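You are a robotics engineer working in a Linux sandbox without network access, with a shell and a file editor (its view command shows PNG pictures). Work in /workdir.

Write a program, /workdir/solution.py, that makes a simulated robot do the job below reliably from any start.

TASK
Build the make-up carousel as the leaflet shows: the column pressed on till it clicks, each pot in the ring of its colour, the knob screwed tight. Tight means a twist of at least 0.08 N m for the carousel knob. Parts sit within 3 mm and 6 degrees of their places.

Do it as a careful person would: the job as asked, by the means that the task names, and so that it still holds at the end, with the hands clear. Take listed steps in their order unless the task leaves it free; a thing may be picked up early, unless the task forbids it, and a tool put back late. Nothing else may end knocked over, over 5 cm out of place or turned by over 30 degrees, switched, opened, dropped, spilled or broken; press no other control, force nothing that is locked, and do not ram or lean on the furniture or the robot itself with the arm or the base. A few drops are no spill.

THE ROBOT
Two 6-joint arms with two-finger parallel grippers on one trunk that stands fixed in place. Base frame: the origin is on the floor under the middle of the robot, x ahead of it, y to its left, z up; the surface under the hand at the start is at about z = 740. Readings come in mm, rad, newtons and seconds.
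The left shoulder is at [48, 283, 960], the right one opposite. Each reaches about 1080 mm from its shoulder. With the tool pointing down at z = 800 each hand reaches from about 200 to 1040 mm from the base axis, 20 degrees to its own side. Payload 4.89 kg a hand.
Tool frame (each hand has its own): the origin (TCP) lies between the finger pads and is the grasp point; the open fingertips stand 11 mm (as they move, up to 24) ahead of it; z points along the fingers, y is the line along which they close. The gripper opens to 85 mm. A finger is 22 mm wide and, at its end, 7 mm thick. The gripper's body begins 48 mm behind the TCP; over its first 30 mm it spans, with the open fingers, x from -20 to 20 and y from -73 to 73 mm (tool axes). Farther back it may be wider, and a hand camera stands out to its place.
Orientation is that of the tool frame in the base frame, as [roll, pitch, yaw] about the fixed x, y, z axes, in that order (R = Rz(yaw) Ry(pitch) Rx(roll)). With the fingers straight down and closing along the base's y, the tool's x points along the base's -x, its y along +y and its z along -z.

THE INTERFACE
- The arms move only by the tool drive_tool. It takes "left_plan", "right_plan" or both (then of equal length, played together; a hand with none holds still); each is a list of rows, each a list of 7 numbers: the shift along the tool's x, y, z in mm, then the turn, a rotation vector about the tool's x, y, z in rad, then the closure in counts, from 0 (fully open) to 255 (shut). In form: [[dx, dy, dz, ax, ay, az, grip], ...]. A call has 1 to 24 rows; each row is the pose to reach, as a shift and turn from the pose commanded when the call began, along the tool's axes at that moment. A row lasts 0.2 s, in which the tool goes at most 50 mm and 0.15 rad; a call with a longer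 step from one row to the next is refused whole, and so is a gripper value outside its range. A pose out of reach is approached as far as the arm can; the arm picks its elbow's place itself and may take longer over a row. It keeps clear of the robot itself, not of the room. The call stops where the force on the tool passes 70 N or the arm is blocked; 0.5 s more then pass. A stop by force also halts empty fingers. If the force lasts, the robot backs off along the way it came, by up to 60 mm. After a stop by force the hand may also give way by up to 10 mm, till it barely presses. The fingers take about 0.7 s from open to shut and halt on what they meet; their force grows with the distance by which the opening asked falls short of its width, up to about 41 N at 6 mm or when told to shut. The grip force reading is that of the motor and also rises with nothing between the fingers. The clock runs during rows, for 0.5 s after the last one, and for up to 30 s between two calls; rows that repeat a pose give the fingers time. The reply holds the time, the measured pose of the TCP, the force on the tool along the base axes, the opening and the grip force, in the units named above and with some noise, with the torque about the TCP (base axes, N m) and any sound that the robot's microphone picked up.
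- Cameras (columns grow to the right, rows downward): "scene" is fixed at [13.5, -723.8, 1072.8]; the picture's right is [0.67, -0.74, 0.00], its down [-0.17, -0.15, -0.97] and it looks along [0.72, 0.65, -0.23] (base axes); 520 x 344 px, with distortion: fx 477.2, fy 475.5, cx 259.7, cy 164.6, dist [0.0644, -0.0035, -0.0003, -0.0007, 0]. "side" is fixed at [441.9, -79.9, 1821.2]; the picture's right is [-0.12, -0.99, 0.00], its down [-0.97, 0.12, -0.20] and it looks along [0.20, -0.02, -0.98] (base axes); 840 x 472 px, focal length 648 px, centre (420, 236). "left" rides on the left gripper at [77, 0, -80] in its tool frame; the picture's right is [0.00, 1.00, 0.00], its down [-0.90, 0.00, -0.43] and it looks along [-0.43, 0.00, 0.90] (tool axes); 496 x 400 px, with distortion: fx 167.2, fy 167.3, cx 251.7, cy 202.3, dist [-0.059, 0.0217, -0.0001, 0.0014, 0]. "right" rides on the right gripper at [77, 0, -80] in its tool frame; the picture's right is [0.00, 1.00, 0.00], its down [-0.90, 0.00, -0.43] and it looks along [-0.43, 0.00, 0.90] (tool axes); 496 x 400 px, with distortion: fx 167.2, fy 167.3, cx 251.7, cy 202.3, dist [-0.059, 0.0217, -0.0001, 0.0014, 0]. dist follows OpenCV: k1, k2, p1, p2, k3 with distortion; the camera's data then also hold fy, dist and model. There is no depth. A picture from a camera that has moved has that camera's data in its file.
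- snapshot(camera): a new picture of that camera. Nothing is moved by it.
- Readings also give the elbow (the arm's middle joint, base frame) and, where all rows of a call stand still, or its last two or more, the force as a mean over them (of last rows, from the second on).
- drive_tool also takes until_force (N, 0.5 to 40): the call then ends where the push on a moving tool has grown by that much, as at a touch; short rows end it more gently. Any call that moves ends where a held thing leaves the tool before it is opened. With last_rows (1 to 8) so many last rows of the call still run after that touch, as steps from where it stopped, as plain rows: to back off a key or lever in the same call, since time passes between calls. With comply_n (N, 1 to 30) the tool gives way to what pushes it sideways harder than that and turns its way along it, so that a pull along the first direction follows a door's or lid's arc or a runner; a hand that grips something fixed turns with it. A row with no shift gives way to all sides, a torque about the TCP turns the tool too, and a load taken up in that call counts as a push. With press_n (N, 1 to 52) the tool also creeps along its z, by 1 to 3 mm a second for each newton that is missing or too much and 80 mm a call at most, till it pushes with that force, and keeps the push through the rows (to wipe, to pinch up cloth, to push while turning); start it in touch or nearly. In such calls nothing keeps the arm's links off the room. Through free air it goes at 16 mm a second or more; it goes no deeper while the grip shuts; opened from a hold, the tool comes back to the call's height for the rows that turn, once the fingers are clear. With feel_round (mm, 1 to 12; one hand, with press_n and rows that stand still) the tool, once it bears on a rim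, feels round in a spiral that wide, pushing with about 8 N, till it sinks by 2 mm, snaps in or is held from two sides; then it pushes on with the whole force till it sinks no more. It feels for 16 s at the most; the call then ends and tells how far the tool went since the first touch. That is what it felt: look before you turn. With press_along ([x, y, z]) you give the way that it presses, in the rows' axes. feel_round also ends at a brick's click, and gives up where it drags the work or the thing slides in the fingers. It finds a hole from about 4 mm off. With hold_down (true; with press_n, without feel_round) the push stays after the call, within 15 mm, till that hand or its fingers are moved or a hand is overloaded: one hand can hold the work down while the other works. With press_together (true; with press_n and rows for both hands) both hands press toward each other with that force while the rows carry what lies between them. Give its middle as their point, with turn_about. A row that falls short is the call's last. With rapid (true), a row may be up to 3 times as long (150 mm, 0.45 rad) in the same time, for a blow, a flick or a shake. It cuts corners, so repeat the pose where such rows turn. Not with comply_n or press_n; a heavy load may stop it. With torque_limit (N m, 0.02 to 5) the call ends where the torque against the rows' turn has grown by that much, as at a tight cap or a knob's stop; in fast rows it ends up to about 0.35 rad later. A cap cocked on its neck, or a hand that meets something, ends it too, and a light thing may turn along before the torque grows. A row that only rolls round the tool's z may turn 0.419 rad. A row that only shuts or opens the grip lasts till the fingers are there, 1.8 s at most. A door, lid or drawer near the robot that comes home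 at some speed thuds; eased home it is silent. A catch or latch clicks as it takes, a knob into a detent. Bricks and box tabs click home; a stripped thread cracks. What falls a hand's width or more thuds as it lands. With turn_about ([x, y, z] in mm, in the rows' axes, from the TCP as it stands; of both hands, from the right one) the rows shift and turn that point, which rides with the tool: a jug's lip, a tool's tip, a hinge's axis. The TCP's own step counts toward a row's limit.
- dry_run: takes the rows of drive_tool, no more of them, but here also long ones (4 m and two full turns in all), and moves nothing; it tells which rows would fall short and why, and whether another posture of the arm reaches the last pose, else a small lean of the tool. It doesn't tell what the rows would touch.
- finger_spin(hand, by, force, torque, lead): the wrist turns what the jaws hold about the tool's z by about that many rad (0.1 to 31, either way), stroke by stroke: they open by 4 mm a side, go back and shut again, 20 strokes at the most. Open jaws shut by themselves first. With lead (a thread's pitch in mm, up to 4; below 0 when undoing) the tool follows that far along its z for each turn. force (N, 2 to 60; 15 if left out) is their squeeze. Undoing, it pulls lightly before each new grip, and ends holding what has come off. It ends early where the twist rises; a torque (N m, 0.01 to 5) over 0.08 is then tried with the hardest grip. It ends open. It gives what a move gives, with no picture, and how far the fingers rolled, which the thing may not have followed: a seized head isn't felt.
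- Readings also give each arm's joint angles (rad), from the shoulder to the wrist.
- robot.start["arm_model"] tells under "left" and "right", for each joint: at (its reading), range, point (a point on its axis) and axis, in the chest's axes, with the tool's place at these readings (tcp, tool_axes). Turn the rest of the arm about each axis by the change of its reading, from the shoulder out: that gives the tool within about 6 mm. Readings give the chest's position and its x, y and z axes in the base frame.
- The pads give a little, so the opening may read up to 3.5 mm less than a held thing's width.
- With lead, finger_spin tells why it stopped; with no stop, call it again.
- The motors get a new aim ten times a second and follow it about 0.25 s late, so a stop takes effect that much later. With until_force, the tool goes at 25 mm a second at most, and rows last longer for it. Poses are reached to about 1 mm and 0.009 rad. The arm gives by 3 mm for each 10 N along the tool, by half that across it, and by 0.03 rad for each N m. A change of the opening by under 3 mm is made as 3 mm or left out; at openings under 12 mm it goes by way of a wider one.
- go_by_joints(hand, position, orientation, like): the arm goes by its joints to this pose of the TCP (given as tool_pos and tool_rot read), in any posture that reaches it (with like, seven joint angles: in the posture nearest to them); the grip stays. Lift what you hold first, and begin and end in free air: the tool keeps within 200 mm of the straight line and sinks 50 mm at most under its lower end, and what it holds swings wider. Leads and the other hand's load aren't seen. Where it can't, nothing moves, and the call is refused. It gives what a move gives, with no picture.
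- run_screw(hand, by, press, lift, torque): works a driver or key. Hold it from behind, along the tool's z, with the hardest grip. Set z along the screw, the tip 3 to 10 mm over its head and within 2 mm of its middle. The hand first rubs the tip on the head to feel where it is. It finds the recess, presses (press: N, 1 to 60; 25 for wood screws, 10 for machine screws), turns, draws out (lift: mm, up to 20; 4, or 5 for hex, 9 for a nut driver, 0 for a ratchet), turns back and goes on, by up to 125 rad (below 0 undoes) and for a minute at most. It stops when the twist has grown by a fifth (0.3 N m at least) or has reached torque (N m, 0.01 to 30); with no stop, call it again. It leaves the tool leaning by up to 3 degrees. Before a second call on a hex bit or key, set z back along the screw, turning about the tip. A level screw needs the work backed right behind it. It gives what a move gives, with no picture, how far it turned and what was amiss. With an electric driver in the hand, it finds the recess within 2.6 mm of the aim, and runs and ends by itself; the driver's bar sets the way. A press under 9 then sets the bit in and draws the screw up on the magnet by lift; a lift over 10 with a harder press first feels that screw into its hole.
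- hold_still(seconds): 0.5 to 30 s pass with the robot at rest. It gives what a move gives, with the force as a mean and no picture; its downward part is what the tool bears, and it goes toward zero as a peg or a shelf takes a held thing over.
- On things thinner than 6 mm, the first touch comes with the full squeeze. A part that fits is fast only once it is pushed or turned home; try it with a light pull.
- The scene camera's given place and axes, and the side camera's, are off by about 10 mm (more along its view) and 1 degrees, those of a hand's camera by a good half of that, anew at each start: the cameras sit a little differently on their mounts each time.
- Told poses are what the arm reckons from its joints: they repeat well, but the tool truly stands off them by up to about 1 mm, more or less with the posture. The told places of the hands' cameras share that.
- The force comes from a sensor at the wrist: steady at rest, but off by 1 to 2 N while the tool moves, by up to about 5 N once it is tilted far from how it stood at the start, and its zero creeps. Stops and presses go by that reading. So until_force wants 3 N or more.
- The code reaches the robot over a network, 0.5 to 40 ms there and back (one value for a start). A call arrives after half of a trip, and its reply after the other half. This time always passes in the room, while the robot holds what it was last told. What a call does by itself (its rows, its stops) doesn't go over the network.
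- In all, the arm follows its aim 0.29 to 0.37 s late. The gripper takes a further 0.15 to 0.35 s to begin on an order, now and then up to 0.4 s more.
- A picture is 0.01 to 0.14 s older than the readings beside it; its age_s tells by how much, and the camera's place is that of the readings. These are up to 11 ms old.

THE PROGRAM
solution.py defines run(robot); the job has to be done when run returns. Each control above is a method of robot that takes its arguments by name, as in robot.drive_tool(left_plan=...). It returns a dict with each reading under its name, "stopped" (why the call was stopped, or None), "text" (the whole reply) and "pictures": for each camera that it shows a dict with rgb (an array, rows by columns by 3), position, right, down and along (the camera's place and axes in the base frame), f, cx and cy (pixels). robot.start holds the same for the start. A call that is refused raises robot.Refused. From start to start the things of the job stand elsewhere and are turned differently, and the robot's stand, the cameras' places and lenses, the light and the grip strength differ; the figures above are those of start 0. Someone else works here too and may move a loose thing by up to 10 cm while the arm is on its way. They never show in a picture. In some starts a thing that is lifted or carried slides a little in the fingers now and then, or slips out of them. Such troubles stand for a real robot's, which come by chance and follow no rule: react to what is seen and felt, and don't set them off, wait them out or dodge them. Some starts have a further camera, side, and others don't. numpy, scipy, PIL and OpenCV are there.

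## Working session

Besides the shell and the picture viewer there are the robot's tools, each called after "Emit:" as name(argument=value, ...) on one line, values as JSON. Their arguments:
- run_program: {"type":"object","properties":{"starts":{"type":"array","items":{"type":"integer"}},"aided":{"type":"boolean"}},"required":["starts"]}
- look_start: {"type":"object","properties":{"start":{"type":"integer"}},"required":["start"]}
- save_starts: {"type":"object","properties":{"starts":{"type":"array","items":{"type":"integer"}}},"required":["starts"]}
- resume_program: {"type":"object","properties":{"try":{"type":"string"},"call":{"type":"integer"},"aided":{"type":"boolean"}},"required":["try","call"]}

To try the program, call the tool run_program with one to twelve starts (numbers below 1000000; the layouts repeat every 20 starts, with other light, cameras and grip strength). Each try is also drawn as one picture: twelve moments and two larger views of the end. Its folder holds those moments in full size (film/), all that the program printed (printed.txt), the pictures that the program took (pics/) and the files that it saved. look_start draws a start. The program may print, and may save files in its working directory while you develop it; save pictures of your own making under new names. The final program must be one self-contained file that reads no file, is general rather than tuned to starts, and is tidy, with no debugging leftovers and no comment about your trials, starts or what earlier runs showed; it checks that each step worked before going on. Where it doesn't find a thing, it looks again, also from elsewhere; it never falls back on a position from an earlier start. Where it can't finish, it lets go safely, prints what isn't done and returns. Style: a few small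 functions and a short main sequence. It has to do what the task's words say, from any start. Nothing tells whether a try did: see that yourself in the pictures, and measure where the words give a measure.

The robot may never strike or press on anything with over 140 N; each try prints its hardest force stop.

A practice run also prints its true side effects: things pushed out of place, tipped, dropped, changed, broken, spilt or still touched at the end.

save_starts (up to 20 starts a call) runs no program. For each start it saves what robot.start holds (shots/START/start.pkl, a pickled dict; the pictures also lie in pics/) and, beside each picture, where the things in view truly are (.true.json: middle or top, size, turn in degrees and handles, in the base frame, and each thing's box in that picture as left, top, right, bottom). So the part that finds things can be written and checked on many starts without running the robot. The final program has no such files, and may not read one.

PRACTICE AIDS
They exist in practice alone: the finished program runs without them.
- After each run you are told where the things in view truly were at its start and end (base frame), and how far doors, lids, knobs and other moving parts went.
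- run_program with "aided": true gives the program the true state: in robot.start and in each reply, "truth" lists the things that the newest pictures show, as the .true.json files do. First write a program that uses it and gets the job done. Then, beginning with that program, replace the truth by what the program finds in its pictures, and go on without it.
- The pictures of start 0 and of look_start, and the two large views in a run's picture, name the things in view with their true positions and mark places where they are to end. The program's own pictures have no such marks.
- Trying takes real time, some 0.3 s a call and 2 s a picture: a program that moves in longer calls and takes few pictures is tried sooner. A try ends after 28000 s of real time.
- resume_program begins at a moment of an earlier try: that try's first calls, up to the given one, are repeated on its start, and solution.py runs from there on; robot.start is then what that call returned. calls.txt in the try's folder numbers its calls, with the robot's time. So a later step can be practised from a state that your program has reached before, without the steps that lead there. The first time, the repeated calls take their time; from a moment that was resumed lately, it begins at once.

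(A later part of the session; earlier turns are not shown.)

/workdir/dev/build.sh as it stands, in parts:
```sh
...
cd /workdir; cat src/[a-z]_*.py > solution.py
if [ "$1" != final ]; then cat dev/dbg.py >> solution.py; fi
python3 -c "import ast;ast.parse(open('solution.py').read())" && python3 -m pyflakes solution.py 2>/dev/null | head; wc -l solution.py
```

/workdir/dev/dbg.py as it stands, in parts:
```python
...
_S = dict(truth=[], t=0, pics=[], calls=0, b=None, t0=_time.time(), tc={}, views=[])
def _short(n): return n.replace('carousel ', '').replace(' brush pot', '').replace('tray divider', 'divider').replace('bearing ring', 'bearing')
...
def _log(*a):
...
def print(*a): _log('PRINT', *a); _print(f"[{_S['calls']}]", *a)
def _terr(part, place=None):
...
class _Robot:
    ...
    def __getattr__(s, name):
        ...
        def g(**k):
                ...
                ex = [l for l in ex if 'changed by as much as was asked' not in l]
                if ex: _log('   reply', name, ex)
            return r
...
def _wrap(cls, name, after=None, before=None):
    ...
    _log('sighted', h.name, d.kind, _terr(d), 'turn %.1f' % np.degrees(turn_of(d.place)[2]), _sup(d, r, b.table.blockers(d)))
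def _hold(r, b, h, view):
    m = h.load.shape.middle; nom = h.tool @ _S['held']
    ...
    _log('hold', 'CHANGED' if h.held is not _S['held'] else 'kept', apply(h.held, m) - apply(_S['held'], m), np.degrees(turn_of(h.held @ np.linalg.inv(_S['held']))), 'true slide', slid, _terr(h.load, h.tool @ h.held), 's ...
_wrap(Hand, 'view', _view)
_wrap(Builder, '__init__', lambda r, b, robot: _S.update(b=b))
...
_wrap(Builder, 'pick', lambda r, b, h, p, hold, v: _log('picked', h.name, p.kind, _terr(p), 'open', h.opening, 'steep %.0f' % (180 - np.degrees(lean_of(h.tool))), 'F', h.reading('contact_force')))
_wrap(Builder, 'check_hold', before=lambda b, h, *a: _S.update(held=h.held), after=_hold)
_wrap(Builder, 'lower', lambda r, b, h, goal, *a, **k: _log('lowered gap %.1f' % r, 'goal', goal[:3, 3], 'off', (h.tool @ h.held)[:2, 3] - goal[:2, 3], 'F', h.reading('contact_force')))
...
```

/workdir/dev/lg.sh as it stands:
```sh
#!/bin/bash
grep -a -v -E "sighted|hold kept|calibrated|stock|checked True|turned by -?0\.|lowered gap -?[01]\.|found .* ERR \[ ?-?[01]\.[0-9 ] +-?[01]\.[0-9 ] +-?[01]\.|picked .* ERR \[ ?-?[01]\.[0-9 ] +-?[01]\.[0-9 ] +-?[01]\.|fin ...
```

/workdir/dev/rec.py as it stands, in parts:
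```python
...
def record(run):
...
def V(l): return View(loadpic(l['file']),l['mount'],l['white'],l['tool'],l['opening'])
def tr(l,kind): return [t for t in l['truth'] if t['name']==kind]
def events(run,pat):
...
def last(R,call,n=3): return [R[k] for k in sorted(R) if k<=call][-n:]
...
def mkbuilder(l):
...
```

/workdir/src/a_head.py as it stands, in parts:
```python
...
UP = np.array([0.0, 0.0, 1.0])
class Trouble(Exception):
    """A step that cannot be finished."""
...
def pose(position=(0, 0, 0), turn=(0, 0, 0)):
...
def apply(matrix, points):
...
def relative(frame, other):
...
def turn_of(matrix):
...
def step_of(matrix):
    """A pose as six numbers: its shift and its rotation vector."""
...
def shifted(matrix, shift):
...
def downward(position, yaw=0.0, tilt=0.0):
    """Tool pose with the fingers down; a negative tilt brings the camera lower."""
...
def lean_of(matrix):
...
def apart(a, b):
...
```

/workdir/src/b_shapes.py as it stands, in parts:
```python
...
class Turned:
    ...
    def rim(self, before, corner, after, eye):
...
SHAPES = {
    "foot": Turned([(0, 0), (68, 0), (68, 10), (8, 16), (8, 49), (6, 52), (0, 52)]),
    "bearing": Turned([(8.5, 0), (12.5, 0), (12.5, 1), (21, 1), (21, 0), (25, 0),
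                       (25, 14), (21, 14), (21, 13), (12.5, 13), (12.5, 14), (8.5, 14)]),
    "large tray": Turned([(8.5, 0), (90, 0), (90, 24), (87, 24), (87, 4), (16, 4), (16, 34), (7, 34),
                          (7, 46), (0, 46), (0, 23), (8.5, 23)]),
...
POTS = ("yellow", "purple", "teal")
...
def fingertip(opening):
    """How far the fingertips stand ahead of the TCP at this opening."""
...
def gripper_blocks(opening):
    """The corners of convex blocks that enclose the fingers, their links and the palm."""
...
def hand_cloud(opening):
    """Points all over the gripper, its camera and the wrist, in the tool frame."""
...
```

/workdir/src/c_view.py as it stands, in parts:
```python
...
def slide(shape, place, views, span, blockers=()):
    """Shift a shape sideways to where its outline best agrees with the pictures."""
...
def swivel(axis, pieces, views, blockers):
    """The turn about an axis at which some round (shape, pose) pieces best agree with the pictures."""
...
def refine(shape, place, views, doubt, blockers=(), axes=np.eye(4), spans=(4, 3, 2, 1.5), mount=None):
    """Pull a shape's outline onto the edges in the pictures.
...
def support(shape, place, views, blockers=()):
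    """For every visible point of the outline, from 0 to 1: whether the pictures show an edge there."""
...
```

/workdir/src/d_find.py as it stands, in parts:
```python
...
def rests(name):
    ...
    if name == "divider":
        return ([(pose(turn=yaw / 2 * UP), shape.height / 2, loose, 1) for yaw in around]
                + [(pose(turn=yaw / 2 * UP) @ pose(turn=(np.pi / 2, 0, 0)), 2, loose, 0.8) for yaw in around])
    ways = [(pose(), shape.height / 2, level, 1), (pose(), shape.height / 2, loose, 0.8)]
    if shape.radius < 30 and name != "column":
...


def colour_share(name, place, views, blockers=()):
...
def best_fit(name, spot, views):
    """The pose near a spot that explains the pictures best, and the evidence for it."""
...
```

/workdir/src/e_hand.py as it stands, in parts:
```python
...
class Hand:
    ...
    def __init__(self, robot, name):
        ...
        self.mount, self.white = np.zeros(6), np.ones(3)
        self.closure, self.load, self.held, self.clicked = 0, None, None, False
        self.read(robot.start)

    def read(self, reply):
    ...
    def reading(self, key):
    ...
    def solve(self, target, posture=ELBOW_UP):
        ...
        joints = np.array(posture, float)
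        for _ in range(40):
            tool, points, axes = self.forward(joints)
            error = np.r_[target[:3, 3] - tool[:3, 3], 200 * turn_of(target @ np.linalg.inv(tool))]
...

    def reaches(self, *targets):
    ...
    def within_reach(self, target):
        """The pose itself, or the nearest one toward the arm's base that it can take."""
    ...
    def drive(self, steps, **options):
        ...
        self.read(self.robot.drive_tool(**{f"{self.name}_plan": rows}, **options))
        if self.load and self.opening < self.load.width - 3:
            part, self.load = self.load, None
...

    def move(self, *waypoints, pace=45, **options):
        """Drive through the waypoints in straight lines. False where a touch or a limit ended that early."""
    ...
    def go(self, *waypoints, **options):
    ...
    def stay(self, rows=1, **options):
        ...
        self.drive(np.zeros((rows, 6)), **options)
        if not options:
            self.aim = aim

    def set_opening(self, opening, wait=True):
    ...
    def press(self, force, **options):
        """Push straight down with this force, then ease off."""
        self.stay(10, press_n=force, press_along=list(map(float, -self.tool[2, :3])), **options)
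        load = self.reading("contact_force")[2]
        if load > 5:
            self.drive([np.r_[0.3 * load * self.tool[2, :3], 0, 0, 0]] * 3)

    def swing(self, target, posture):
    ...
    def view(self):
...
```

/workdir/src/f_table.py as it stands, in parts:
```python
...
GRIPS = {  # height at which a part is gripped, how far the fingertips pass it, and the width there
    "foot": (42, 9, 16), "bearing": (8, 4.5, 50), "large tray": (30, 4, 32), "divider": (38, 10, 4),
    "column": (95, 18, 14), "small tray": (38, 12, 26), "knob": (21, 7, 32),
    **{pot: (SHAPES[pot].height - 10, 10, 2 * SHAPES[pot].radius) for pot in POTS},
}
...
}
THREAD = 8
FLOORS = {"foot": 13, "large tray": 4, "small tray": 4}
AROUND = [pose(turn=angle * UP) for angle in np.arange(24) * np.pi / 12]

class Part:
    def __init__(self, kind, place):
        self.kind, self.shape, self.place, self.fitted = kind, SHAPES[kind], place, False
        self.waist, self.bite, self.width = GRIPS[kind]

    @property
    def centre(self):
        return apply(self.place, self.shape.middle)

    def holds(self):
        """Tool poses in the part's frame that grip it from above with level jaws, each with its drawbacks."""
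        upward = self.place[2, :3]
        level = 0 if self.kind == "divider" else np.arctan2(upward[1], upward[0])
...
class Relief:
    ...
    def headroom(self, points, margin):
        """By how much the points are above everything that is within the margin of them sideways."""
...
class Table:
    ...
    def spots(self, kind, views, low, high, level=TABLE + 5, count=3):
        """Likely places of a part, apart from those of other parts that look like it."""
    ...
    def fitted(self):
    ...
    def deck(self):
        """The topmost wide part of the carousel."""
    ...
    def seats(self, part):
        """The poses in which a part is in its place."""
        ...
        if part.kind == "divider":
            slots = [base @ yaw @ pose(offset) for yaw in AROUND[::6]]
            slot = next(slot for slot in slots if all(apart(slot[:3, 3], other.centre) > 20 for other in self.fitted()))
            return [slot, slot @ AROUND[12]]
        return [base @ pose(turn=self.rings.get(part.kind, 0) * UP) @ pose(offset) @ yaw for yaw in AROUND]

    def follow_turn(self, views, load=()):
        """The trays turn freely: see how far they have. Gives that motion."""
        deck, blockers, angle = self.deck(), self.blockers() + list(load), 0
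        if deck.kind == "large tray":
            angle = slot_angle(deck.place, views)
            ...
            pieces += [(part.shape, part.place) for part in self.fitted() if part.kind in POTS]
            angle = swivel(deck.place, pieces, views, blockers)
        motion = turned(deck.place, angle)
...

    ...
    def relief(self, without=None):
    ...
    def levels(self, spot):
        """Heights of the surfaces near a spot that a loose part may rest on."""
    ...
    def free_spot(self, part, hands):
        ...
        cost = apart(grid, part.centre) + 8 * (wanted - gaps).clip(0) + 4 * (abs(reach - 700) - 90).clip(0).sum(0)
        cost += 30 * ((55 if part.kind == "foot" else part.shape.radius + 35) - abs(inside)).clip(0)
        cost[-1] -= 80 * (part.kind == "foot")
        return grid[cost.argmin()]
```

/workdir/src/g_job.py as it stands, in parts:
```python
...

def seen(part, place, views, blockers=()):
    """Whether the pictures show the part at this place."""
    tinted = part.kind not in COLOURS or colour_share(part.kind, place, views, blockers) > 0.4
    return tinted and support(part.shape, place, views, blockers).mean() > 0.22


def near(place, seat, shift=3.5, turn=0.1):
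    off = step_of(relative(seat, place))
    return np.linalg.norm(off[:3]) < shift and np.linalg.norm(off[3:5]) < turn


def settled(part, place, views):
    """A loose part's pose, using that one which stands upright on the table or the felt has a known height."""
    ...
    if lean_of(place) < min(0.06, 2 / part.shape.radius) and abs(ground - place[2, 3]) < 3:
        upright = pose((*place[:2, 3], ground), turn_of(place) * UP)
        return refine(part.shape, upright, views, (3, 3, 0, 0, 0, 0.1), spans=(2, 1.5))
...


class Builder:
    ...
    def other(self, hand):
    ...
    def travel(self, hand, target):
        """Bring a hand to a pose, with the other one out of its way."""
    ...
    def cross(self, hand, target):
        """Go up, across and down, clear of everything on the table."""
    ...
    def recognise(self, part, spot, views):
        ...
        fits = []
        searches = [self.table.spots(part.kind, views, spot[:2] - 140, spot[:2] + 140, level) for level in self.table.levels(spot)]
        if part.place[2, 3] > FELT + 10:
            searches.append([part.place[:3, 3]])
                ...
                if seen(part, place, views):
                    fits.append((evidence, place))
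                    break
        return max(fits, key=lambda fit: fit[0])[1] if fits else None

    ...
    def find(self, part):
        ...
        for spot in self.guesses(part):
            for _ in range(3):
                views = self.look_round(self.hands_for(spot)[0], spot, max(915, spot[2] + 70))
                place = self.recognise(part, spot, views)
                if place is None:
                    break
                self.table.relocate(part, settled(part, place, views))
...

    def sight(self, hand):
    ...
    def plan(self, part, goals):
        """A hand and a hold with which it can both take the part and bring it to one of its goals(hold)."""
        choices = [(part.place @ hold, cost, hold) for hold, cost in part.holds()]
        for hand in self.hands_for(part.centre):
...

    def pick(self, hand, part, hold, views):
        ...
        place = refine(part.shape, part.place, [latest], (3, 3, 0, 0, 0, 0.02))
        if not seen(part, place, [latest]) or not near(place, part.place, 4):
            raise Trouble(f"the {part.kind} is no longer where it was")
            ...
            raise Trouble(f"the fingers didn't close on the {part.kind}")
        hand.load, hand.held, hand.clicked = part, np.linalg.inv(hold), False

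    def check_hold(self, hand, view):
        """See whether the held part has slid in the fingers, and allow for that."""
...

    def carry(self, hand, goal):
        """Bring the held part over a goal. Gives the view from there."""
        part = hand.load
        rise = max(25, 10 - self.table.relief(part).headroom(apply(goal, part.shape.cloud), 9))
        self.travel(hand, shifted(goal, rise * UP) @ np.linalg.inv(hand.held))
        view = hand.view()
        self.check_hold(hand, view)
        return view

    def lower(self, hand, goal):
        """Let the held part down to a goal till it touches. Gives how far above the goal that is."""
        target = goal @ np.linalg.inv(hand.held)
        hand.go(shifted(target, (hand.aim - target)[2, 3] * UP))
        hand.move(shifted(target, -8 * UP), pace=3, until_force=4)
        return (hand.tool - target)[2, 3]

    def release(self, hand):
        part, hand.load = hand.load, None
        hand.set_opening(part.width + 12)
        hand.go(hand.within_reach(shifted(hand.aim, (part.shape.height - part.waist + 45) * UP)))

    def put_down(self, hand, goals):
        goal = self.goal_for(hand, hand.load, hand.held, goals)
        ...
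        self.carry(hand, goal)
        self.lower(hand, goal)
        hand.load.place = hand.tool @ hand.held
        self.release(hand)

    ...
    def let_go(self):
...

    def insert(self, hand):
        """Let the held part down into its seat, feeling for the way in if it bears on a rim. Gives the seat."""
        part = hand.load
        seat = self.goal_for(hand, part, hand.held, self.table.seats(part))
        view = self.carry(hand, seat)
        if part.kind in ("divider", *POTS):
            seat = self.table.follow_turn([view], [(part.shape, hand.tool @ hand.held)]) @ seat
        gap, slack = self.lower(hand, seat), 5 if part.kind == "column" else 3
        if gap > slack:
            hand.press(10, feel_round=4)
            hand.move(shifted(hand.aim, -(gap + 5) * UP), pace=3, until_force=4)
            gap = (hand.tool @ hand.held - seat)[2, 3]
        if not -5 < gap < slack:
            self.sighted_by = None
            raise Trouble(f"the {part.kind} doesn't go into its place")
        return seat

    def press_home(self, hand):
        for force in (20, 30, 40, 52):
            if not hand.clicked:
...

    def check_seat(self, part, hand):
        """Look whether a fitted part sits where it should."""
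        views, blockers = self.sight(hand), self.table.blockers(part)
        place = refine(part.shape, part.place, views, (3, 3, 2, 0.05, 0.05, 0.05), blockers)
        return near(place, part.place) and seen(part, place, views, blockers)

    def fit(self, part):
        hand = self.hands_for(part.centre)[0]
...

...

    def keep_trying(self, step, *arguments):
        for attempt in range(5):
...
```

```bash
cd /workdir && python3 dev/t_check.py "bearing,large tray,small tray,column,knob"; dev/lg.sh 019_start88 170 | sed -n 1,70p
```

```text
0 87 bearing True  true [-0.2  0.9  0. ] 0 | slide [0. 0. 0.] fit [ 0.1 -0.4  0.2] [0.1 0.6 0.3] sup 0.63 0.67 col 1.00
0 117 large tray True  true [-0.5 -0.2  0. ] 0 | slide [-0.  0.  0.] fit [-0.1 -0.  -0.6] [ 0.  -0.4 -0.4] sup 0.56 0.60 col 1.00
111 108 bearing True  true [0.4 0.9 0. ] 0 | slide [0. 0. 0.] fit [-0.   0.6  0.3] [ 0.  1. -1.] sup 0.61 0.67 col 1.00
111 131 large tray True  true [0.  0.4 0. ] 0 | slide [0. 0. 0.] fit [-0.2 -0.1  0.4] [ 0.1 -0.1 -2.5] sup 0.69 0.65 col 1.00
111 303 column True  true [0.7 0.3 0. ] 0 | slide [0. 0. 0.] fit [-0.1  0.   0.8] [-0.   0.5 -7.3] sup 0.55 0.57 col 0.75
111 347 small tray True  true [-0.6  0.4  0. ] 0 | slide [-0. -0.  0.] fit [0.2 0.  1.2] [-0.1  0.   0.2] sup 0.66 0.65 col 1.00
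111 518 knob True  true [0.1 0.4 0.8] 0 | slide [0. 0. 0.] fit [ 0.3 -0.   0.2] [ 0.4 -0.6  0. ] sup 0.61 0.65 col 0.76
111 557 knob True  true [-0.3 -0.3  0.5] 0 | slide [-0. -0.  0.] fit [-0.1  0.1  0.1] [ 0.8 -0.4  0. ] sup 0.64 0.66 col 0.71
21 88 bearing True  true [0.6 0.2 0. ] 0 | slide [-0.  0.  0.] fit [-0.2 -0.5 -1. ] [-0.6  0.1 -1.1] sup 0.51 0.58 col 1.00
21 111 large tray True  true [1.6 0.1 0. ] 0 | slide [0. 0. 0.] fit [-0.1 -0.1 -0. ] [ 0.1 -0.1  2.1] sup 0.67 0.66 col 1.00
21 247 column True  true [1.3 0.3 0. ] 0 | slide [0. 0. 0.] fit [ 0.5 -0.1  1.1] [-0.1  0.2 -0. ] sup 0.50 0.55 col 0.69
21 271 small tray True  true [ 0.5 -0.3  0. ] 0 | slide [-0.  0.  0.] fit [ 0.1 -0.   1. ] [-0.4  0.1 -2.3] sup 0.63 0.65 col 1.00
66 88 bearing True  true [-0.  -0.8  0. ] 0 | slide [-0.  0.  0.] fit [-0.1 -0.3 -0.2] [-0.4  0.4 -0.5] sup 0.65 0.67 col 1.00
66 111 large tray True  true [-0.5 -0.6  0. ] 0 | slide [0. 0. 0.] fit [-0.1 -0.   0.2] [0.1 0.1 1.6] sup 0.73 0.72 col 1.00
66 299 column True  true [-0.3  0.1  0. ] 0 | slide [ 0. -0.  0.] fit [-0.2 -0.1  1.8] [ 0.1  0.1 13.2] sup 0.47 0.52 col 0.79
66 336 small tray True  true [-0.1  0.5  0. ] 0 | slide [ 0. -0.  0.] fit [-0.1  0.2  0.6] [ 0.  -0.3  0.8] sup 0.69 0.67 col 1.00
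66 493 knob True  true [-0.1 -1.2 -0.2] 0 | slide [0. 0. 0.] fit [ 0.3 -0.4 -0.7] [-1.2 -1.  -0. ] sup 0.52 0.63 col 0.87
66 533 knob True  true [-1.1 -0.1  0.5] 0 | slide [ 0. -0.  0.] fit [-0.1  0.4 -0.1] [ 3.1 -1.9  0. ] sup 0.52 0.55 col 0.87
88 88 bearing True  true [0.1 1.  0. ] 0 | slide [-0.  0.  0.] fit [-0.1 -0.5 -0.9] [-1.4  0.2  0.4] sup 0.61 0.65 col 1.00
88 114 large tray True  true [ 0.7 -0.5  0. ] 0 | slide [-0. -0.  0.] fit [-0.2  0.   0.2] [-0.  -0.5 -0.4] sup 0.63 0.61 col 1.00
88 350 column True  true [ 0.9 -0.1  0. ] 0 | slide [0. 0. 0.] fit [-0.1  0.2  0.2] [ 0.3  0.2 -0.2] sup 0.51 0.51 col 0.77
88 381 small tray True  true [-1.1 -0.3  0. ] 0 | slide [ 0. -0.  0.] fit [-0.   0.   0.2] [ 0.2 -0.1 -0.9] sup 0.72 0.72 col 1.00
88 547 knob True  true [ 0.4 -0.8 -0.2] 0 | slide [0. 0. 0.] fit [-0.2 -0.4 -0.8] [-0.4 -2.1 -0.3] sup 0.52 0.57 col 0.85
88 588 knob True  true [-0.8 -0.5  0.5] 0 | slide [ 0. -0.  0.] fit [-0.3  0.5 -0.5] [-0.9  0.7 -3.5] sup 0.52 0.57 col 0.85
[  57   99.5] ==== fit bearing
[  78  133.7] lowered gap 32.4 goal [571.9  58.1 764. ] off [ 0.4 -0.3] F [-0.1 -0.2 -1.4]
[  79  137.7]    reply drive_tool ['the left tool went since the first touch: [0.3, -0.3, -31.8]', 'stopped in row 10 (left hand): it sank and bears again, or is held fro
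[  79  137.7] pressed 10 {'feel_round': 4} [572.8  57.6 788.6] [ 0.2 -0.3  1.5]
[  88  147.5] ==== fit large tray
[ 103  171.6] lowered gap 5.4 goal [572.   58.1 778. ] off [ 0.3 -0.1] F [-0.3 -0.5 -1.7]
[ 104  189.3]    reply drive_tool ['the left tool went since the first touch: [-2.0, -0.5, 0.1]']
[ 105  190.6] pressed 10 {'feel_round': 4} [570.3  56.9 827.4] [10.   5.7  1. ]
[ 114  201.0] ==== fit divider
[ 137  235.6] ==== fit divider
[ 160  274.1] ==== fit divider
[ 180  308.3] hold CHANGED [-6.7  0.  16.8] [ 0.   2.3 -0. ] true slide [-0.7  0.2 -0.2] at [523.9  51.7 827.9] lean 2.1 ERR [  5.9   0.7 -17.1] tt 0 yaw 9.0 sup 0.42
[ 190  321.3] checked False divider at [518.3  51.7 805. ] lean 0.0 ERR [  3.3   0.7 -10. ] tt 22 yaw 9.0 [0.09, 0.07, 0.09]
[ 190  321.3] PRINT Trying again: the divider doesn't sit right.
[ 190  321.3] ==== fit divider
[ 210  357.3] hold CHANGED [-5.2 -0.  13.1] [-0.   0.8  0. ] true slide [-0.6  0.8 -0. ] at [523.5  51.9 831.8] lean 1.0 ERR [  4.5  -0.1 -13.2] tt 1 yaw 8.0 sup 0.18
[ 210  357.3] turned by -1.7 now 6.5 at [570.9  58.6 801. ] lean 0.0 ERR [-1.1 -0.4  0. ] tt 0 yaw -83.0
[ 220  370.2] checked False divider at [518.2  53.3 805. ] lean 0.0 ERR [  4.2   2.3 -10. ] tt 22 yaw 1.0 [0.14, 0.19, 0.09]
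[ 220  370.2] PRINT Trying again: the divider doesn't sit right.
[ 220  370.2] ==== fit divider
[ 226  377.1] found divider at [509.9  50.6 812.9] lean 3.7 ERR [-4.1 -0.4 -2.1] tt 22 yaw 1.0 [0.24, 0.56, 0.27]
[ 231  390.4] picked left divider at [510.7  51.  813.5] lean 5.6 ERR [-3.3  0.  -1.5] tt 22 yaw 1.0 open 3.9 steep 6 F [-0.8 -0.3  0.4]
[ 233  393.0] hold CHANGED [-3.3 -0.   6.6] [-0.  -0.4  0. ] true slide [-3.   0.4 -0.6] at [521.4  53.6 838.8] lean 0.4 ERR [ 0.4 -0.4 -7.2] tt 17 yaw 6.0 sup 0.24
[ 233  393.0] turned by -1.5 now 4.5 at [570.9  58.8 801. ] lean 0.0 ERR [-1.1 -0.2  0. ] tt 0 yaw -85.0
[ 243  407.0] checked False divider at [518.   54.6 805. ] lean 0.0 ERR [-5.  -0.4 -8. ] tt 18 yaw 5.0 [0.08, 0.51, 0.09]
[ 243  407.0] PRINT Trying again: the divider doesn't sit right.
[ 243  407.0] ==== fit divider
[ 254  425.3] picked left divider at [520.9  54.7 813.7] lean 14.4 ERR [-2.1 -0.3  0.7] tt 18 yaw 5.0 open 3.9 steep 14 F [-0.9  0.   0.7]
[ 256  427.8] turned by -1.0 now 3.7 at [570.8  59.  801. ] lean 0.0 ERR [-1.2 -0.   0. ] tt 0 yaw -85.0
[ 266  441.9] ==== fit divider
[ 279  464.1] hold CHANGED [-1.6  0.   3. ] [-0.  -1.9  0. ] true slide [-0.1  0.6  2.9] at [573.5   4.4 841.8] lean 1.7 ERR [-0.5 -1.6 -0.2] tt 0 yaw -86.0 sup 0.64
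[ 279  464.1] turned by -6.0 now -2.3 at [570.6  59.1 801. ] lean 0.0 ERR [-0.4  0.1  0. ] tt 0 yaw -86.0
[ 281  467.7] lowered gap 19.5 goal [568.5   6.2 782. ] off [-0.4 -0. ] F [-0.1  0.1  0.5]
[ 282  484.9]    reply drive_tool ['the left tool went since the first touch: [6.4, -4.0, -4.7]']
[ 283  486.2] pressed 10 {'feel_round': 4} [574.3   2.5 852.2] [ 2.6 -0.4  3.1]
[ 284  487.2] PRINT Trying again: the divider doesn't go into its place.
[ 286  492.2] hold CHANGED [-0.9  0.   4.3] [0.  1.8 0. ] true slide [ 1.   0.6 -0.3] at [672.8 243.4 789.4] lean 2.2 ERR [ 1.8 -0.6 -4.6] tt 3 yaw 0.0 sup 0.25
[ 288  496.2] lowered gap -3.9 goal [674.  243.5 748. ] off [-0.7 -0. ] F [ 0.2  0.5 -0.2]
[ 290  499.0] ==== fit divider
[ 309  525.3] hold CHANGED [0.7 0.  2.5] [ 0.   4.3 -0. ] true slide [-0.5  0.6 -0.1] at [578.2   7.1 842.4] lean 4.2 ERR [-0.8  1.1 -2.6] tt 0 yaw -80.0 sup 0.54
[ 309  525.3] turned by -6.7 now 2.7 at [570.1  58.6 801. ] lean 0.0 ERR [-0.9  0.6  0. ] tt 0 yaw -80.0
[ 311  529.1] lowered gap 19.5 goal [572.6   5.7 782. ] off [-0.2  0. ] F [-0.1  0.5  1.5]
[ 312  538.5]    reply drive_tool ['the left tool went since the first touch: [0.8, 2.3, -20.4]', 'stopped in row 10 (left hand): it sank and bears again, or is held from
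[ 312  538.5] pressed 10 {'feel_round': 4} [573.2   9.7 835.9] [0.  0.2 1.6]
[ 321  550.4] ==== fit column
[ 334  573.0] hold CHANGED [-4.2 -0.   6.2] [ 0.   1.7 -0. ] true slide [-0.1  0.5  0.9] at [574.1  59.7 900.6] lean 1.8 ERR [ 4.1 -0.3 -5.4] tt 0 yaw -90.0 sup 0.45
[ 336  576.7] lowered gap 2.0 goal [570.6  59.5 812. ] off [ 0.2 -0.6] F [ 0.3  0.5 -1.4]
[ 338  580.7] pressed 20 {} [566.   58.8 915.1] [0.1 0.6 8.3]
[ 340  584.6] pressed 30 {} [566.3  58.9 914.9] [ 1.   0.6 11.8]
[ 341  587.3]    reply drive_tool ['heard: snap']
[ 342  588.6] pressed 40 {} [567.4  58.9 912. ] [ 5.6 -0.3 15.6]
[ 344  592.2] PRINT Trying again: the left hand was stopped on its way.
[ 344  592.2] ==== fit column
[ 350  598.9] ==== fit small tray
[ 381  649.6] ==== fit yellow
[ 404  686.0] ==== fit purple
[ 427  721.1] ==== fit teal
[ 441  747.8] hold CHANGED [ 1.2 -0.  -1.1] [-0.  5. -0.] true slide [ 0.6  0.2 -0.7] at [558.5 103.5 965.3] lean 4.8 ERR [-0.5  0.5  0.3] tt 0 yaw 60.0 sup 0.52
[ 451  764.4] ==== fit knob
[ 464  785.3] move aside knob [665.  495.5 740. ]
[ 471  801.2] hold CHANGED [-5.7 -0.   5. ] [-0.  -0.1 -0. ] true slide [-1.2  0.8  0.7] at [663.6 495.1 773.9] lean 90.1 ERR [-1.4 -0.9 -6.1] tt 89 yaw -95.0 sup 0.38
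[ 473  805.5] lowered gap -6.8 goal [680.5 496.  756. ] off [-0.6  0.2] F [-2.7 -0.9  1.5]
[ 481  816.5] move aside knob [665.9 497.3 740. ]
[ 505  857.8] hold CHANGED [ 5.1  0.  -6.1] [  0.  -12.5  -0. ] true slide [-1.   1.4  0.1] at [564.9  58.9 993.2] lean 12.4 ERR [-6.1 -1.1  6.2] tt 0 yaw -164.0 sup 0.43
[ 507  861.9] lowered gap 9.6 goal [570.5  58.8 946. ] off [0.4 0.2] F [-0.5  0.9  0.6]
[ 508  879.2]    reply drive_tool ['the left tool went since the first touch: [0.4, -0.6, 0.0]']
[ 509  880.5] pressed 10 {'feel_round': 4} [579.4  58.7 985.4] [-1.6  0.2  2.5]
[ 510  881.5] PRINT Trying again: the knob doesn't go into its place.
[ 514  888.8] lowered gap 9.7 goal [674.  225.5 748. ] off [0.4 0.3] F [-1.5  0.5  0.7]
[ 516  891.6] ==== fit knob
```

```bash
cd /workdir && cat > dev/t_rec.py <<'EOF'
exec(open('/workdir/dev/rec.py').read())
R=record('019_start66')
print([k for k in sorted(R) if 105<k<135])
for call in (117,123,129,214):
    L=last(R,call); vs=[V(l) for l in L]; b=mkbuilder(L[-1]); T=b.table
    part=[p for p in T.parts if p.kind=='divider' and not p.fitted][0]
    spot=part.centre
    print(call,'spot',spot,'tool',L[1]['tool'][:3,3],'truth',[(np.round(t['centre'][:2]),t['yaw']) for t in tr(L[-1],'divider')])
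    for lv in T.levels(spot):
        for g in T.spots('divider',vs,spot[:2]-140,spot[:2]+140,lv):
            place,ev=best_fit('divider',g,vs)
            print('   lv',lv,'guess',g,'->',apply(place,part.shape.middle),np.degrees(turn_of(place)),'ev %.1f'%ev,'sup %.2f'%support(part.shape,place,vs).mean(),'col %.2f'%colour_share('divider',place,vs))
EOF
python3 dev/t_rec.py
```

```text
[107, 109, 111, 113, 115, 117, 119, 121, 123, 125, 127, 129, 131]
117 spot [735.38  74.34 771.  ] tool [845.5  74.5 914.9] truth [(array([735.,  73.]), 3.0), (array([737.,  25.]), 3.0), (array([739., -23.]), 3.0), (array([742., -71.]), 3.0)]
   lv 745.0 guess [842.96  92.98 745.  ] -> [846.23  97.12 746.69] [63.3  68.5  65.68] ev 68.5 sup 0.41 col 0.14
   lv 745.0 guess [741.27 -64.12 745.  ] -> [742.14 -70.6  769.83] [1.74 0.26 2.57] ev 195.9 sup 0.69 col 0.66
   lv 745.0 guess [740.43 -22.48 745.  ] -> [739.89 -22.84 770.56] [-0.2  -0.09  2.71] ev 179.2 sup 0.68 col 0.85
123 spot [736.91  29.24 771.  ] tool [847.6  29.4 914.9] truth [(array([735.,  73.]), 3.0), (array([737.,  25.]), 3.0), (array([739., -23.]), 3.0), (array([742., -71.]), 3.0)]
   lv 745.0 guess [742.46 -70.99 745.  ] -> [742.27 -70.83 770.96] [-0.57 -0.42  2.81] ev 173.4 sup 0.66 col 0.73
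   lv 745.0 guess [842.96  92.95 745.  ] -> [846.59 103.59 745.42] [66.95 68.58 68.98] ev 53.0 sup 0.40 col 0.12
   lv 745.0 guess [736.45  74.13 745.  ] -> [734.82  73.67 771.41] [ 0.81 -0.07  2.78] ev 170.7 sup 0.68 col 0.94
129 spot [734.83  73.53 771.  ] tool [844.9  73.1 914.9] truth [(array([735.,  73.]), 3.0), (array([737.,  25.]), 3.0), (array([739., -23.]), 3.0), (array([742., -71.]), 3.0)]
   lv 745.0 guess [743.94 -64.52 745.  ] -> [742.14 -70.92 770.16] [ 0.87 -0.18  2.96] ev 186.5 sup 0.67 col 0.67
   lv 745.0 guess [842.61  92.43 745.  ] -> [846.16  96.61 746.97] [62.77 68.06 65.42] ev 68.2 sup 0.41 col 0.15
   lv 745.0 guess [740.6  -22.45 745.  ] -> [739.68 -23.04 770.68] [-0.21 -0.05  2.76] ev 175.2 sup 0.67 col 0.86
214 spot [740.27 -22.54 771.  ] tool [824.3  -7.7 914.5] truth [(array([647., -88.]), 1.0), (array([541., -90.]), 2.0), (array([739., -23.]), 3.0), (array([593., -36.]), -89.0)]
   lv 745.0 guess [739.53 -22.67 745.  ] -> [739.25 -23.81 771.37] [-3.34  0.    2.88] ev 166.9 sup 0.69 col 0.92
   lv 745.0 guess [842.79  92.39 745.  ] -> [846.88 100.3  747.51] [59.76 63.38 68.59] ev 66.3 sup 0.41 col 0.12
   lv 745.0 guess [ 640.4  -117.49  745.  ] -> [ 665.21 -139.14  778.51] [-0.11  4.03 58.11] ev 34.3 sup 0.31 col 0.15
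```

```bash
cd /workdir && python3 - <<'EOF'
def sub(path, old, new):
    s=open(path).read()
    assert s.count(old)==1, (path, old, s.count(old))
    open(path,'w').write(s.replace(old,new))

# ---- hand
sub('src/e_hand.py','''        self.closure, self.load, self.held, self.clicked = 0, None, None, False''',
'''        self.closure, self.load, self.held, self.gripped, self.clicked = 0, None, None, 0, False''')
sub('src/e_hand.py','self.opening < self.load.width - 3:','self.opening < self.gripped - 2.5:')
sub('src/e_hand.py','''        if not options:
            self.aim = aim
''','''        if not options and np.linalg.norm((aim - self.tool)[:3, 3]) < 1.5:
            self.aim = aim
''')
sub('src/e_hand.py','''        load = self.reading("contact_force")[2]
        if load > 5:
            self.drive([np.r_[0.3 * load * self.tool[2, :3], 0, 0, 0]] * 3)
''','''        for _ in range(3):
            load = self.reading("contact_force")[2]
            if load > 5:
                self.drive([np.r_[0.3 * load * self.tool[2, :3], 0, 0, 0]] * 3)
''')
sub('src/e_hand.py','''        for _ in range(40):
            self.go(self.aim @ pose(turn=0.025 * UP))''','''        for _ in range(70):
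            self.go(self.aim @ pose(turn=0.014 * UP))''')

# ---- table
sub('src/f_table.py','''THREAD = 8
''','''THREAD = 8
SLIDE = 9  # how far a part may slide down in the fingers and still be fitted
''')
sub('src/f_table.py','''        self.waist, self.bite, self.width = GRIPS[kind]

    @property
    def centre(self):
        return apply(self.place, self.shape.middle)

    def holds(self):
        """Tool poses in the part's frame that grip it from above with level jaws, each with its drawbacks."""
''','''        self.waist, self.bite = GRIPS[kind][:2]

    @property
    def centre(self):
        return apply(self.place, self.shape.middle)

    @property
    def flat(self):
        return self.kind == "divider" and abs(self.place[2, 1]) > 0.8

    @property
    def width(self):
        return 2 * self.shape.radius if self.flat else GRIPS[self.kind][2]

    def end_holds(self):
        """A divider that lies flat is pinched by its ends, with the lower corners of slanting fingers."""
        face = np.sign(self.place[2, 1])
        for side, slant in itertools.product((-1, 1), (0.8, 0.6, 1.0)):
            corner = downward((0, -1.2 * face, 30), side * np.pi / 2, side * face * slant)
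            yield corner @ pose((-11 * side * face, 0, -fingertip(self.width))), 0

    def holds(self):
        """Tool poses in the part's frame that grip it from above with level jaws, each with its drawbacks."""
''')
sub('src/f_table.py','''        cost += 30 * ((55 if part.kind == "foot" else part.shape.radius + 35) - abs(inside)).clip(0)
''','''        cost += 30 * (part.shape.radius + 35 * (part.kind != "foot") - abs(inside + 12)).clip(0)
''')
sub('src/f_table.py','''        deck, blockers, angle = self.deck(), self.blockers() + list(load), 0
''','''        deck, angle = self.deck(), 0
''')
sub('src/f_table.py','swivel(deck.place, pieces, views, blockers)','swivel(deck.place, pieces, views, self.blockers() + list(load))')

# ---- job
sub('src/g_job.py','''def seen(part, place, views, blockers=()):''','''def seen(part, place, views, blockers=(), clearly=0.22):''')
sub('src/g_job.py','support(part.shape, place, views, blockers).mean() > 0.22','support(part.shape, place, views, blockers).mean() > clearly')
sub('src/g_job.py','''def near(place, seat, shift=3.5, turn=0.1):
    off = step_of(relative(seat, place))
    return np.linalg.norm(off[:3]) < shift and np.linalg.norm(off[3:5]) < turn


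''','')
sub('src/g_job.py','upright = pose((*place[:2, 3], ground), turn_of(place) * UP)','upright = pose((*apply(place, part.shape.middle)[:2], ground), turn_of(place) * UP)')
sub('src/g_job.py','''        searches = [self.table.spots(part.kind, views, spot[:2] - 140, spot[:2] + 140, level) for level in self.table.levels(spot)]
''','''        searches = [self.table.spots(part.kind, views, spot[:2] - 140, spot[:2] + 140, level, 6 if part.kind == "divider" else 3)
                    for level in self.table.levels(spot)]
''')
sub('src/g_job.py','for hold, cost in part.holds()]','for hold, cost in (part.end_holds() if part.flat else part.holds())]')
sub('src/g_job.py','or not near(place, part.place, 4):','or apart(place[:3, 3], part.place[:3, 3]) > 4:')
sub('src/g_job.py','hand.load, hand.held, hand.clicked = part, np.linalg.inv(hold), False','hand.load, hand.held, hand.gripped, hand.clicked = part, np.linalg.inv(hold), hand.opening, False')
s=open('src/g_job.py').read()
old=s[s.index('    def check_hold'):s.index('    def put_down')]
new='''    def carry(self, hand, goal):
        """Bring the held part over a goal."""
        part = hand.load
        rise = max(25, SLIDE + 5 - self.table.relief(part).headroom(apply(goal, part.shape.cloud), 9))
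        self.travel(hand, shifted(goal, rise * UP) @ np.linalg.inv(hand.held))

    def lower(self, hand, goal, force):
        """Let the held part down to a goal till it bears with this force. Gives how far above the goal that is."""
        target = goal @ np.linalg.inv(hand.held)
        hand.go(shifted(target, (hand.aim - target)[2, 3] * UP))
        hand.move(shifted(target, -10 * UP), pace=3, until_force=force)
        return (hand.tool - target)[2, 3]

    def release(self, hand):
        part, hand.load = hand.load, None
        hand.set_opening(hand.gripped + 12)
        hand.go(hand.within_reach(shifted(hand.aim, (part.shape.height - part.waist + 45) * UP)))

'''
s=s.replace(old,new)
old=s[s.index('    def insert'):s.index('    def press_home')]
new='''    def insert(self, hand):
        """Let the held part down into its seat, feeling for the way in if it bears on a rim. Gives the seat."""
        part = hand.load
        seat = self.goal_for(hand, part, hand.held, self.table.seats(part))
        self.carry(hand, seat)
        if part.kind in POTS:
            seat = self.table.follow_turn([hand.view()], [(part.shape, hand.tool @ hand.held)]) @ seat
        shallow = part.kind in ("knob", *POTS)
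        gap = self.lower(hand, seat, 4 if shallow else 7)
        if gap > (3 if shallow else SLIDE):
            hand.press(10, feel_round=4)
            hand.move(shifted(hand.aim, -(gap + 5) * UP), pace=3, until_force=5)
            gap = (hand.tool @ hand.held - seat)[2, 3]
        if not -5 < gap < SLIDE:
            self.sighted_by = None
            raise Trouble(f"the {part.kind} doesn't go into its place")
        return seat

'''
s=s.replace(old,new)
old=s[s.index('    def check_seat'):s.index('    def fit(')]
new='''    def check_seat(self, part, hand):
        """Look whether a fitted part shows clearly in its place, and no higher."""
        views, blockers = self.sight(hand), self.table.blockers(part)
        place = refine(part.shape, slide(part.shape, part.place, views, 4, blockers)[0], views, (3, 3, 2, 0.05, 0.05, 0.05), blockers)
        return seen(part, part.place, views, blockers, 0.3) and apply(place, part.shape.middle)[2] < part.centre[2] + 4

'''
s=s.replace(old,new)
s=s.replace('self.lower(hand, goal)\n','self.lower(hand, goal, 4)\n')
old=s[s.index('    def keep_trying'):]
new='''    def withdraw(self):
        for hand in self.hands:
            self.cross(hand, hand.home)

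    def keep_trying(self, step, *arguments):
        """Run a step, several times if need be. True once it has worked."""
        for _ in range(6):
            try:
                self.let_go()
                step(*arguments)
                return True
            except (Trouble, self.robot.Refused) as trouble:
                print(f"Trouble: {trouble}.")
        return False


def run(robot):
    builder = Builder(robot)
    built = (builder.keep_trying(builder.get_ready)
             and builder.keep_trying(builder.place_foot)
             and all(builder.keep_trying(builder.fit, part) for part in builder.table.parts[1:])
             and builder.keep_trying(builder.screw_tight))
    builder.keep_trying(builder.withdraw)
    if built:
        print("The carousel is built.")
    else:
        missing = [part.kind for part in builder.table.parts if not part.fitted] if builder.table else SHAPES
        print(f"Not done: the knob is not screwed tight. Parts not fitted: {', '.join(missing) or 'none'}.")
'''
s=s.replace(old,new)
open('src/g_job.py','w').write(s)
EOF
cat > dev/t_room.py <<'EOF'
exec(open('/workdir/dev/rec.py').read())
print(*[e for e in events('019_start0','found|Trying|Not fin') if e[0]>175],sep='\n')
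R=record('019_start0'); c=max(R); b=mkbuilder(R[c]); T=b.table
part=[p for p in T.parts if p.kind=='divider' and not p.fitted][0]
print(part.centre, np.degrees(turn_of(part.place)), [(p.kind,p.centre.round()) for p in T.parts if apart(p.centre,part.centre)<120])
rel=T.relief(part)
for hold,cost in part.holds():
    tool=part.place@hold; pts=apply(tool,hand_cloud(22))
    print('%.1f'%cost,'head %.1f'%rel.headroom(pts,3),[h.reaches(tool) for h in b.hands],b.goal_for(b.hands[1],part,np.linalg.inv(hold),T.seats(part)) is not None,end=' | ')
# flat holds
p=Part('divider',pose((600,0,750))@pose(turn=(np.pi/2,0,0)))
for q in (p.place, pose((600,0,750))@pose(turn=(-np.pi/2,0,0))):
  p.place=q
  for hold,_ in p.end_holds():
    tool=p.place@hold; f=apply(tool,np.vstack(gripper_blocks(62)[:2])); up=apply(hold,np.vstack(gripper_blocks(62)[:2]))
    print('\nflat',p.width,'steep %.0f'%(180-np.degrees(lean_of(tool))),'lowest',f[f[:,2].argmin()],'upright steep %.0f'%(180-np.degrees(lean_of(hold))),up[:,2].min().round(1),end='')
EOF
python3 dev/t_room.py
```

```text
(180, "PRINT Trying again: the divider doesn't sit right.")
(199, 'found divider at [789.9 -37.1 771. ] lean 0.0 ERR [-0.1 -1.1  0. ] tt 0 yaw 0.0 [0.59, 0.64, 0.6]')
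(199, 'PRINT Trying again: there is no room to grip the divider.')
(205, 'found divider at [790.3 -37.1 771. ] lean 0.0 ERR [ 0.3 -1.1  0. ] tt 0 yaw 0.0 [0.61, 0.63, 0.6]')
(205, 'PRINT Trying again: there is no room to grip the divider.')
(211, 'found divider at [790.2 -37.1 771. ] lean 0.0 ERR [ 0.2 -1.1  0. ] tt 0 yaw 0.0 [0.62, 0.64, 0.61]')
(211, 'PRINT Not finished: there is no room to grip the divider. Not fitted: divider, divider, divider, divider, column, small tray, yellow, purple, teal, knob')
[790.27 -37.07 771.  ] [0.   0.   0.01] [('divider', array([790., -37., 771.])), ('divider', array([789.,  12., 771.])), ('divider', array([790., -85., 771.])), ('divider', array([698., -42., 805.]))]
20.6 head -89.1 [False, False] False | 30.6 head -87.1 [False, False] False | 38.1 head -85.6 [False, False] False | 17.4 head -41.8 [True, True] False | 27.4 head -38.9 [True, True] False | 34.9 head -46.9 [True, True] False | 14.3 head -7.4 [True, True] False | 24.3 head -3.9 [True, True] False | 31.8 head -1.3 [True, True] False | 7.1 head 11.2 [True, True] False | 17.1 head 15.1 [True, True] False | 24.6 head 18.0 [True, True] False | 0.0 head 36.2 [True, True] False | 10.0 head 40.2 [True, True] False | 17.5 head 43.2 [True, True] False | 7.1 head 32.4 [False, True] False | 17.1 head 36.3 [False, True] False | 24.6 head 39.2 [False, True] False | 14.3 head 27.9 [False, False] False | 24.3 head 31.4 [False, False] False | 31.8 head 34.0 [False, False] False | 17.4 head 31.3 [False, False] False | 27.4 head 34.1 [False, False] False | 34.9 head 36.2 [False, False] False | 20.6 head 24.3 [False, False] False | 30.6 head 33.6 [False, False] False | 38.1 head 35.1 [False, False] False | 20.6 head -1.1 [False, False] False | 30.6 head 0.9 [False, False] False | 38.1 head 2.4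 [False, False] False | 17.4 head 31.3 [False, False] False | 27.4 head 34.1 [False, False] False | 34.9 head 36.2 [False, False] False | 14.3 head 27.9 [False, False] False | 24.3 head 31.4 [False, False] False | 31.8 head 34.0 [False, False] False | 7.1 head 32.4 [False, True] False | 17.1 head 36.3 [False, True] False | 24.6 head 39.2 [False, True] False | 0.0 head 36.2 [True, False] False | 10.0 head 40.2 [True, False] False | 17.5 head 43.2 [True, False] False | 7.1 head 32.4 [True, False] False | 17.1 head 36.3 [True, False] False | 24.6 head 39.2 [True, False] False | 14.3 head 17.0 [False, False] False | 24.3 head 12.3 [False, False] False | 31.8 head 14.9 [False, False] False | 17.4 head -9.2 [False, False] False | 27.4 head -11.4 [False, False] False | 34.9 head -9.3 [False, False] False | 20.6 head -29.7 [False, False] False | 30.6 head -27.7 [False, False] False | 38.1 head -26.2 [False, False] False | 
flat 62.0 steep 44 lowest [569.  -30.  748.8] upright steep 46 14.2
flat 62.0 steep 56 lowest [569.  -30.  748.8] upright steep 34 17.6
flat 62.0 steep 33 lowest [569.  -30.  748.8] upright steep 57 11.5
flat 62.0 steep 44 lowest [631.  -30.  748.8] upright steep 46 14.2
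flat 62.0 steep 56 lowest [631.  -30.  748.8] upright steep 34 17.6
flat 62.0 steep 33 lowest [631.  -30.  748.8] upright steep 57 11.5
flat 62.0 steep 44 lowest [569.   30.  748.8] upright steep 46 14.2
flat 62.0 steep 56 lowest [569.   30.  748.8] upright steep 34 17.6
flat 62.0 steep 33 lowest [631.   30.  748.8] upright steep 57 11.5
flat 62.0 steep 44 lowest [631.   30.  748.8] upright steep 46 14.2
flat 62.0 steep 56 lowest [631.   30.  748.8] upright steep 34 17.6
flat 62.0 steep 33 lowest [631.   30.  748.8] upright steep 57 11.5
```

```bash
cd /workdir && python3 - <<'EOF'
def sub(path, old, new):
    s=open(path).read()
    assert s.count(old)==1, (path, old, s.count(old))
    open(path,'w').write(s.replace(old,new))
sub('src/f_table.py','''            slots = [base @ yaw @ pose(offset) for yaw in AROUND[::6]]
            slot = next(slot for slot in slots if all(apart(slot[:3, 3], other.centre) > 20 for other in self.fitted()))
''','''            others = np.array([other.centre for other in self.parts if other.kind == "divider" and other is not part])
            slot = max((base @ yaw @ pose(offset) for yaw in AROUND[::6]), key=lambda slot: min(40, *apart(slot[:3, 3], others)))
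''')
sub('src/d_find.py','''        return ([(pose(turn=yaw / 2 * UP), shape.height / 2, loose, 1) for yaw in around]
                + [(pose(turn=yaw / 2 * UP) @ pose(turn=(np.pi / 2, 0, 0)), 2, loose, 0.8) for yaw in around])
''','''        ways = [((0, 0, 0), 23, 1), ((0, 0.3, 0), 30, 0.8), ((0, -0.3, 0), 30, 0.8),
                ((np.pi / 2, 0, 0), 2, 0.9), ((1.1, 0, 0), 12, 0.8), ((-1.1, 0, 0), 12, 0.8)]
        return [(pose(turn=yaw / 2 * UP) @ pose(turn=turn), height, loose, usual) for turn, height, usual in ways for yaw in around]
''')
sub('src/g_job.py','''                    fits.append((evidence, place))
''','''                    fits.append((evidence - 3 * apart(place[:3, 3], spot) * (part.kind == "divider"), place))
''')
s=open('dev/dbg.py').read()
old=s[s.index('def _hold'):s.index("_wrap(Hand, 'view'")]
new='''def _hold(r, b, h, goal):
    if not h.robot.start.get('truth'): return
    h.view(); m = h.load.shape.middle; nom = h.tool @ h.held
    tt = [t for t in _S['truth'] if _short(t['name']) == h.load.kind]
    if not tt: return
    slid = apply(np.linalg.inv(h.tool), min((t['centre'] for t in tt), key=lambda c: np.linalg.norm(c - apply(nom, m)))) - apply(h.held, m)
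    _log('hold', 'SLID' if np.linalg.norm(slid) > 2 else 'kept', slid, _terr(h.load, nom))
'''
s=s.replace(old,new)
s=s.replace("_wrap(Builder, 'check_hold', before=lambda b, h, *a: _S.update(held=h.held), after=_hold)","_wrap(Builder, 'carry', _hold)")
s=s.replace("if ex: _log('   reply', name, ex)","if ex: _log('   reply', name, ex, *([np.array(r[k[:-5] + '_tool_pos']) for k in k if k.endswith('_plan')]))")
open('dev/dbg.py','w').write(s)
EOF
sed -i 's/for k in k if k.endswith/for q in k if q.endswith/; s/r\[k\[:-5\] + /r[q[:-5] + /' dev/dbg.py; grep -n "reply" dev/dbg.py; dev/build.sh
cat > dev/t_rec.py <<'EOF'
exec(open('/workdir/dev/rec.py').read())
for run,calls in (('019_start66',(117,214)),('019_start88',(196,226,249)),('019_start0',(193,))):
  R=record(run)
  for call in calls:
    L=last(R,call); vs=[V(l) for l in L]; b=mkbuilder(L[-1]); T=b.table
    part=[p for p in T.parts if p.kind=='divider' and not p.fitted][0]
    t0=time.time(); place=b.recognise(part,part.centre,vs); place=settled(part,place,vs); c=apply(place,part.shape.middle)
    t=min(tr(L[-1],'divider'),key=lambda t:np.linalg.norm(t['centre']-c))
    print(run,call,'spot',part.centre,'err',c-t['centre'],'lean %.0f'%np.degrees(lean_of(place)),t['tilt'],'%.1fs'%(time.time()-t0))
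EOF
python3 dev/t_rec.py
```

```text
34:                if ex: _log('   reply', name, ex, *([np.array(r[q[:-5] + '_tool_pos']) for q in k if q.endswith('_plan')]))
1349 solution.py
019_start66 117 spot [735.38  74.34 771.  ] err [-0.15  0.41  0.  ] lean 0 0 1.7s
019_start66 214 spot [740.27 -22.54 771.  ] err [0.41 0.56 0.  ] lean 0 0 1.8s
019_start88 196 spot [518.34  51.69 805.  ] err [-0.4   3.86 -8.45] lean 3 22 8.0s
019_start88 226 spot [518.21  53.31 805.  ] err [-0.72 -0.26 -0.78] lean 22 22 11.7s
019_start88 249 spot [517.96  54.62 805.  ] err [-1.28 -0.3   0.05] lean 17 18 7.3s
019_start0 193 spot [698.05 -41.83 805.  ] err [ 0.49 -1.36  1.23] lean 17 18 9.0s
```

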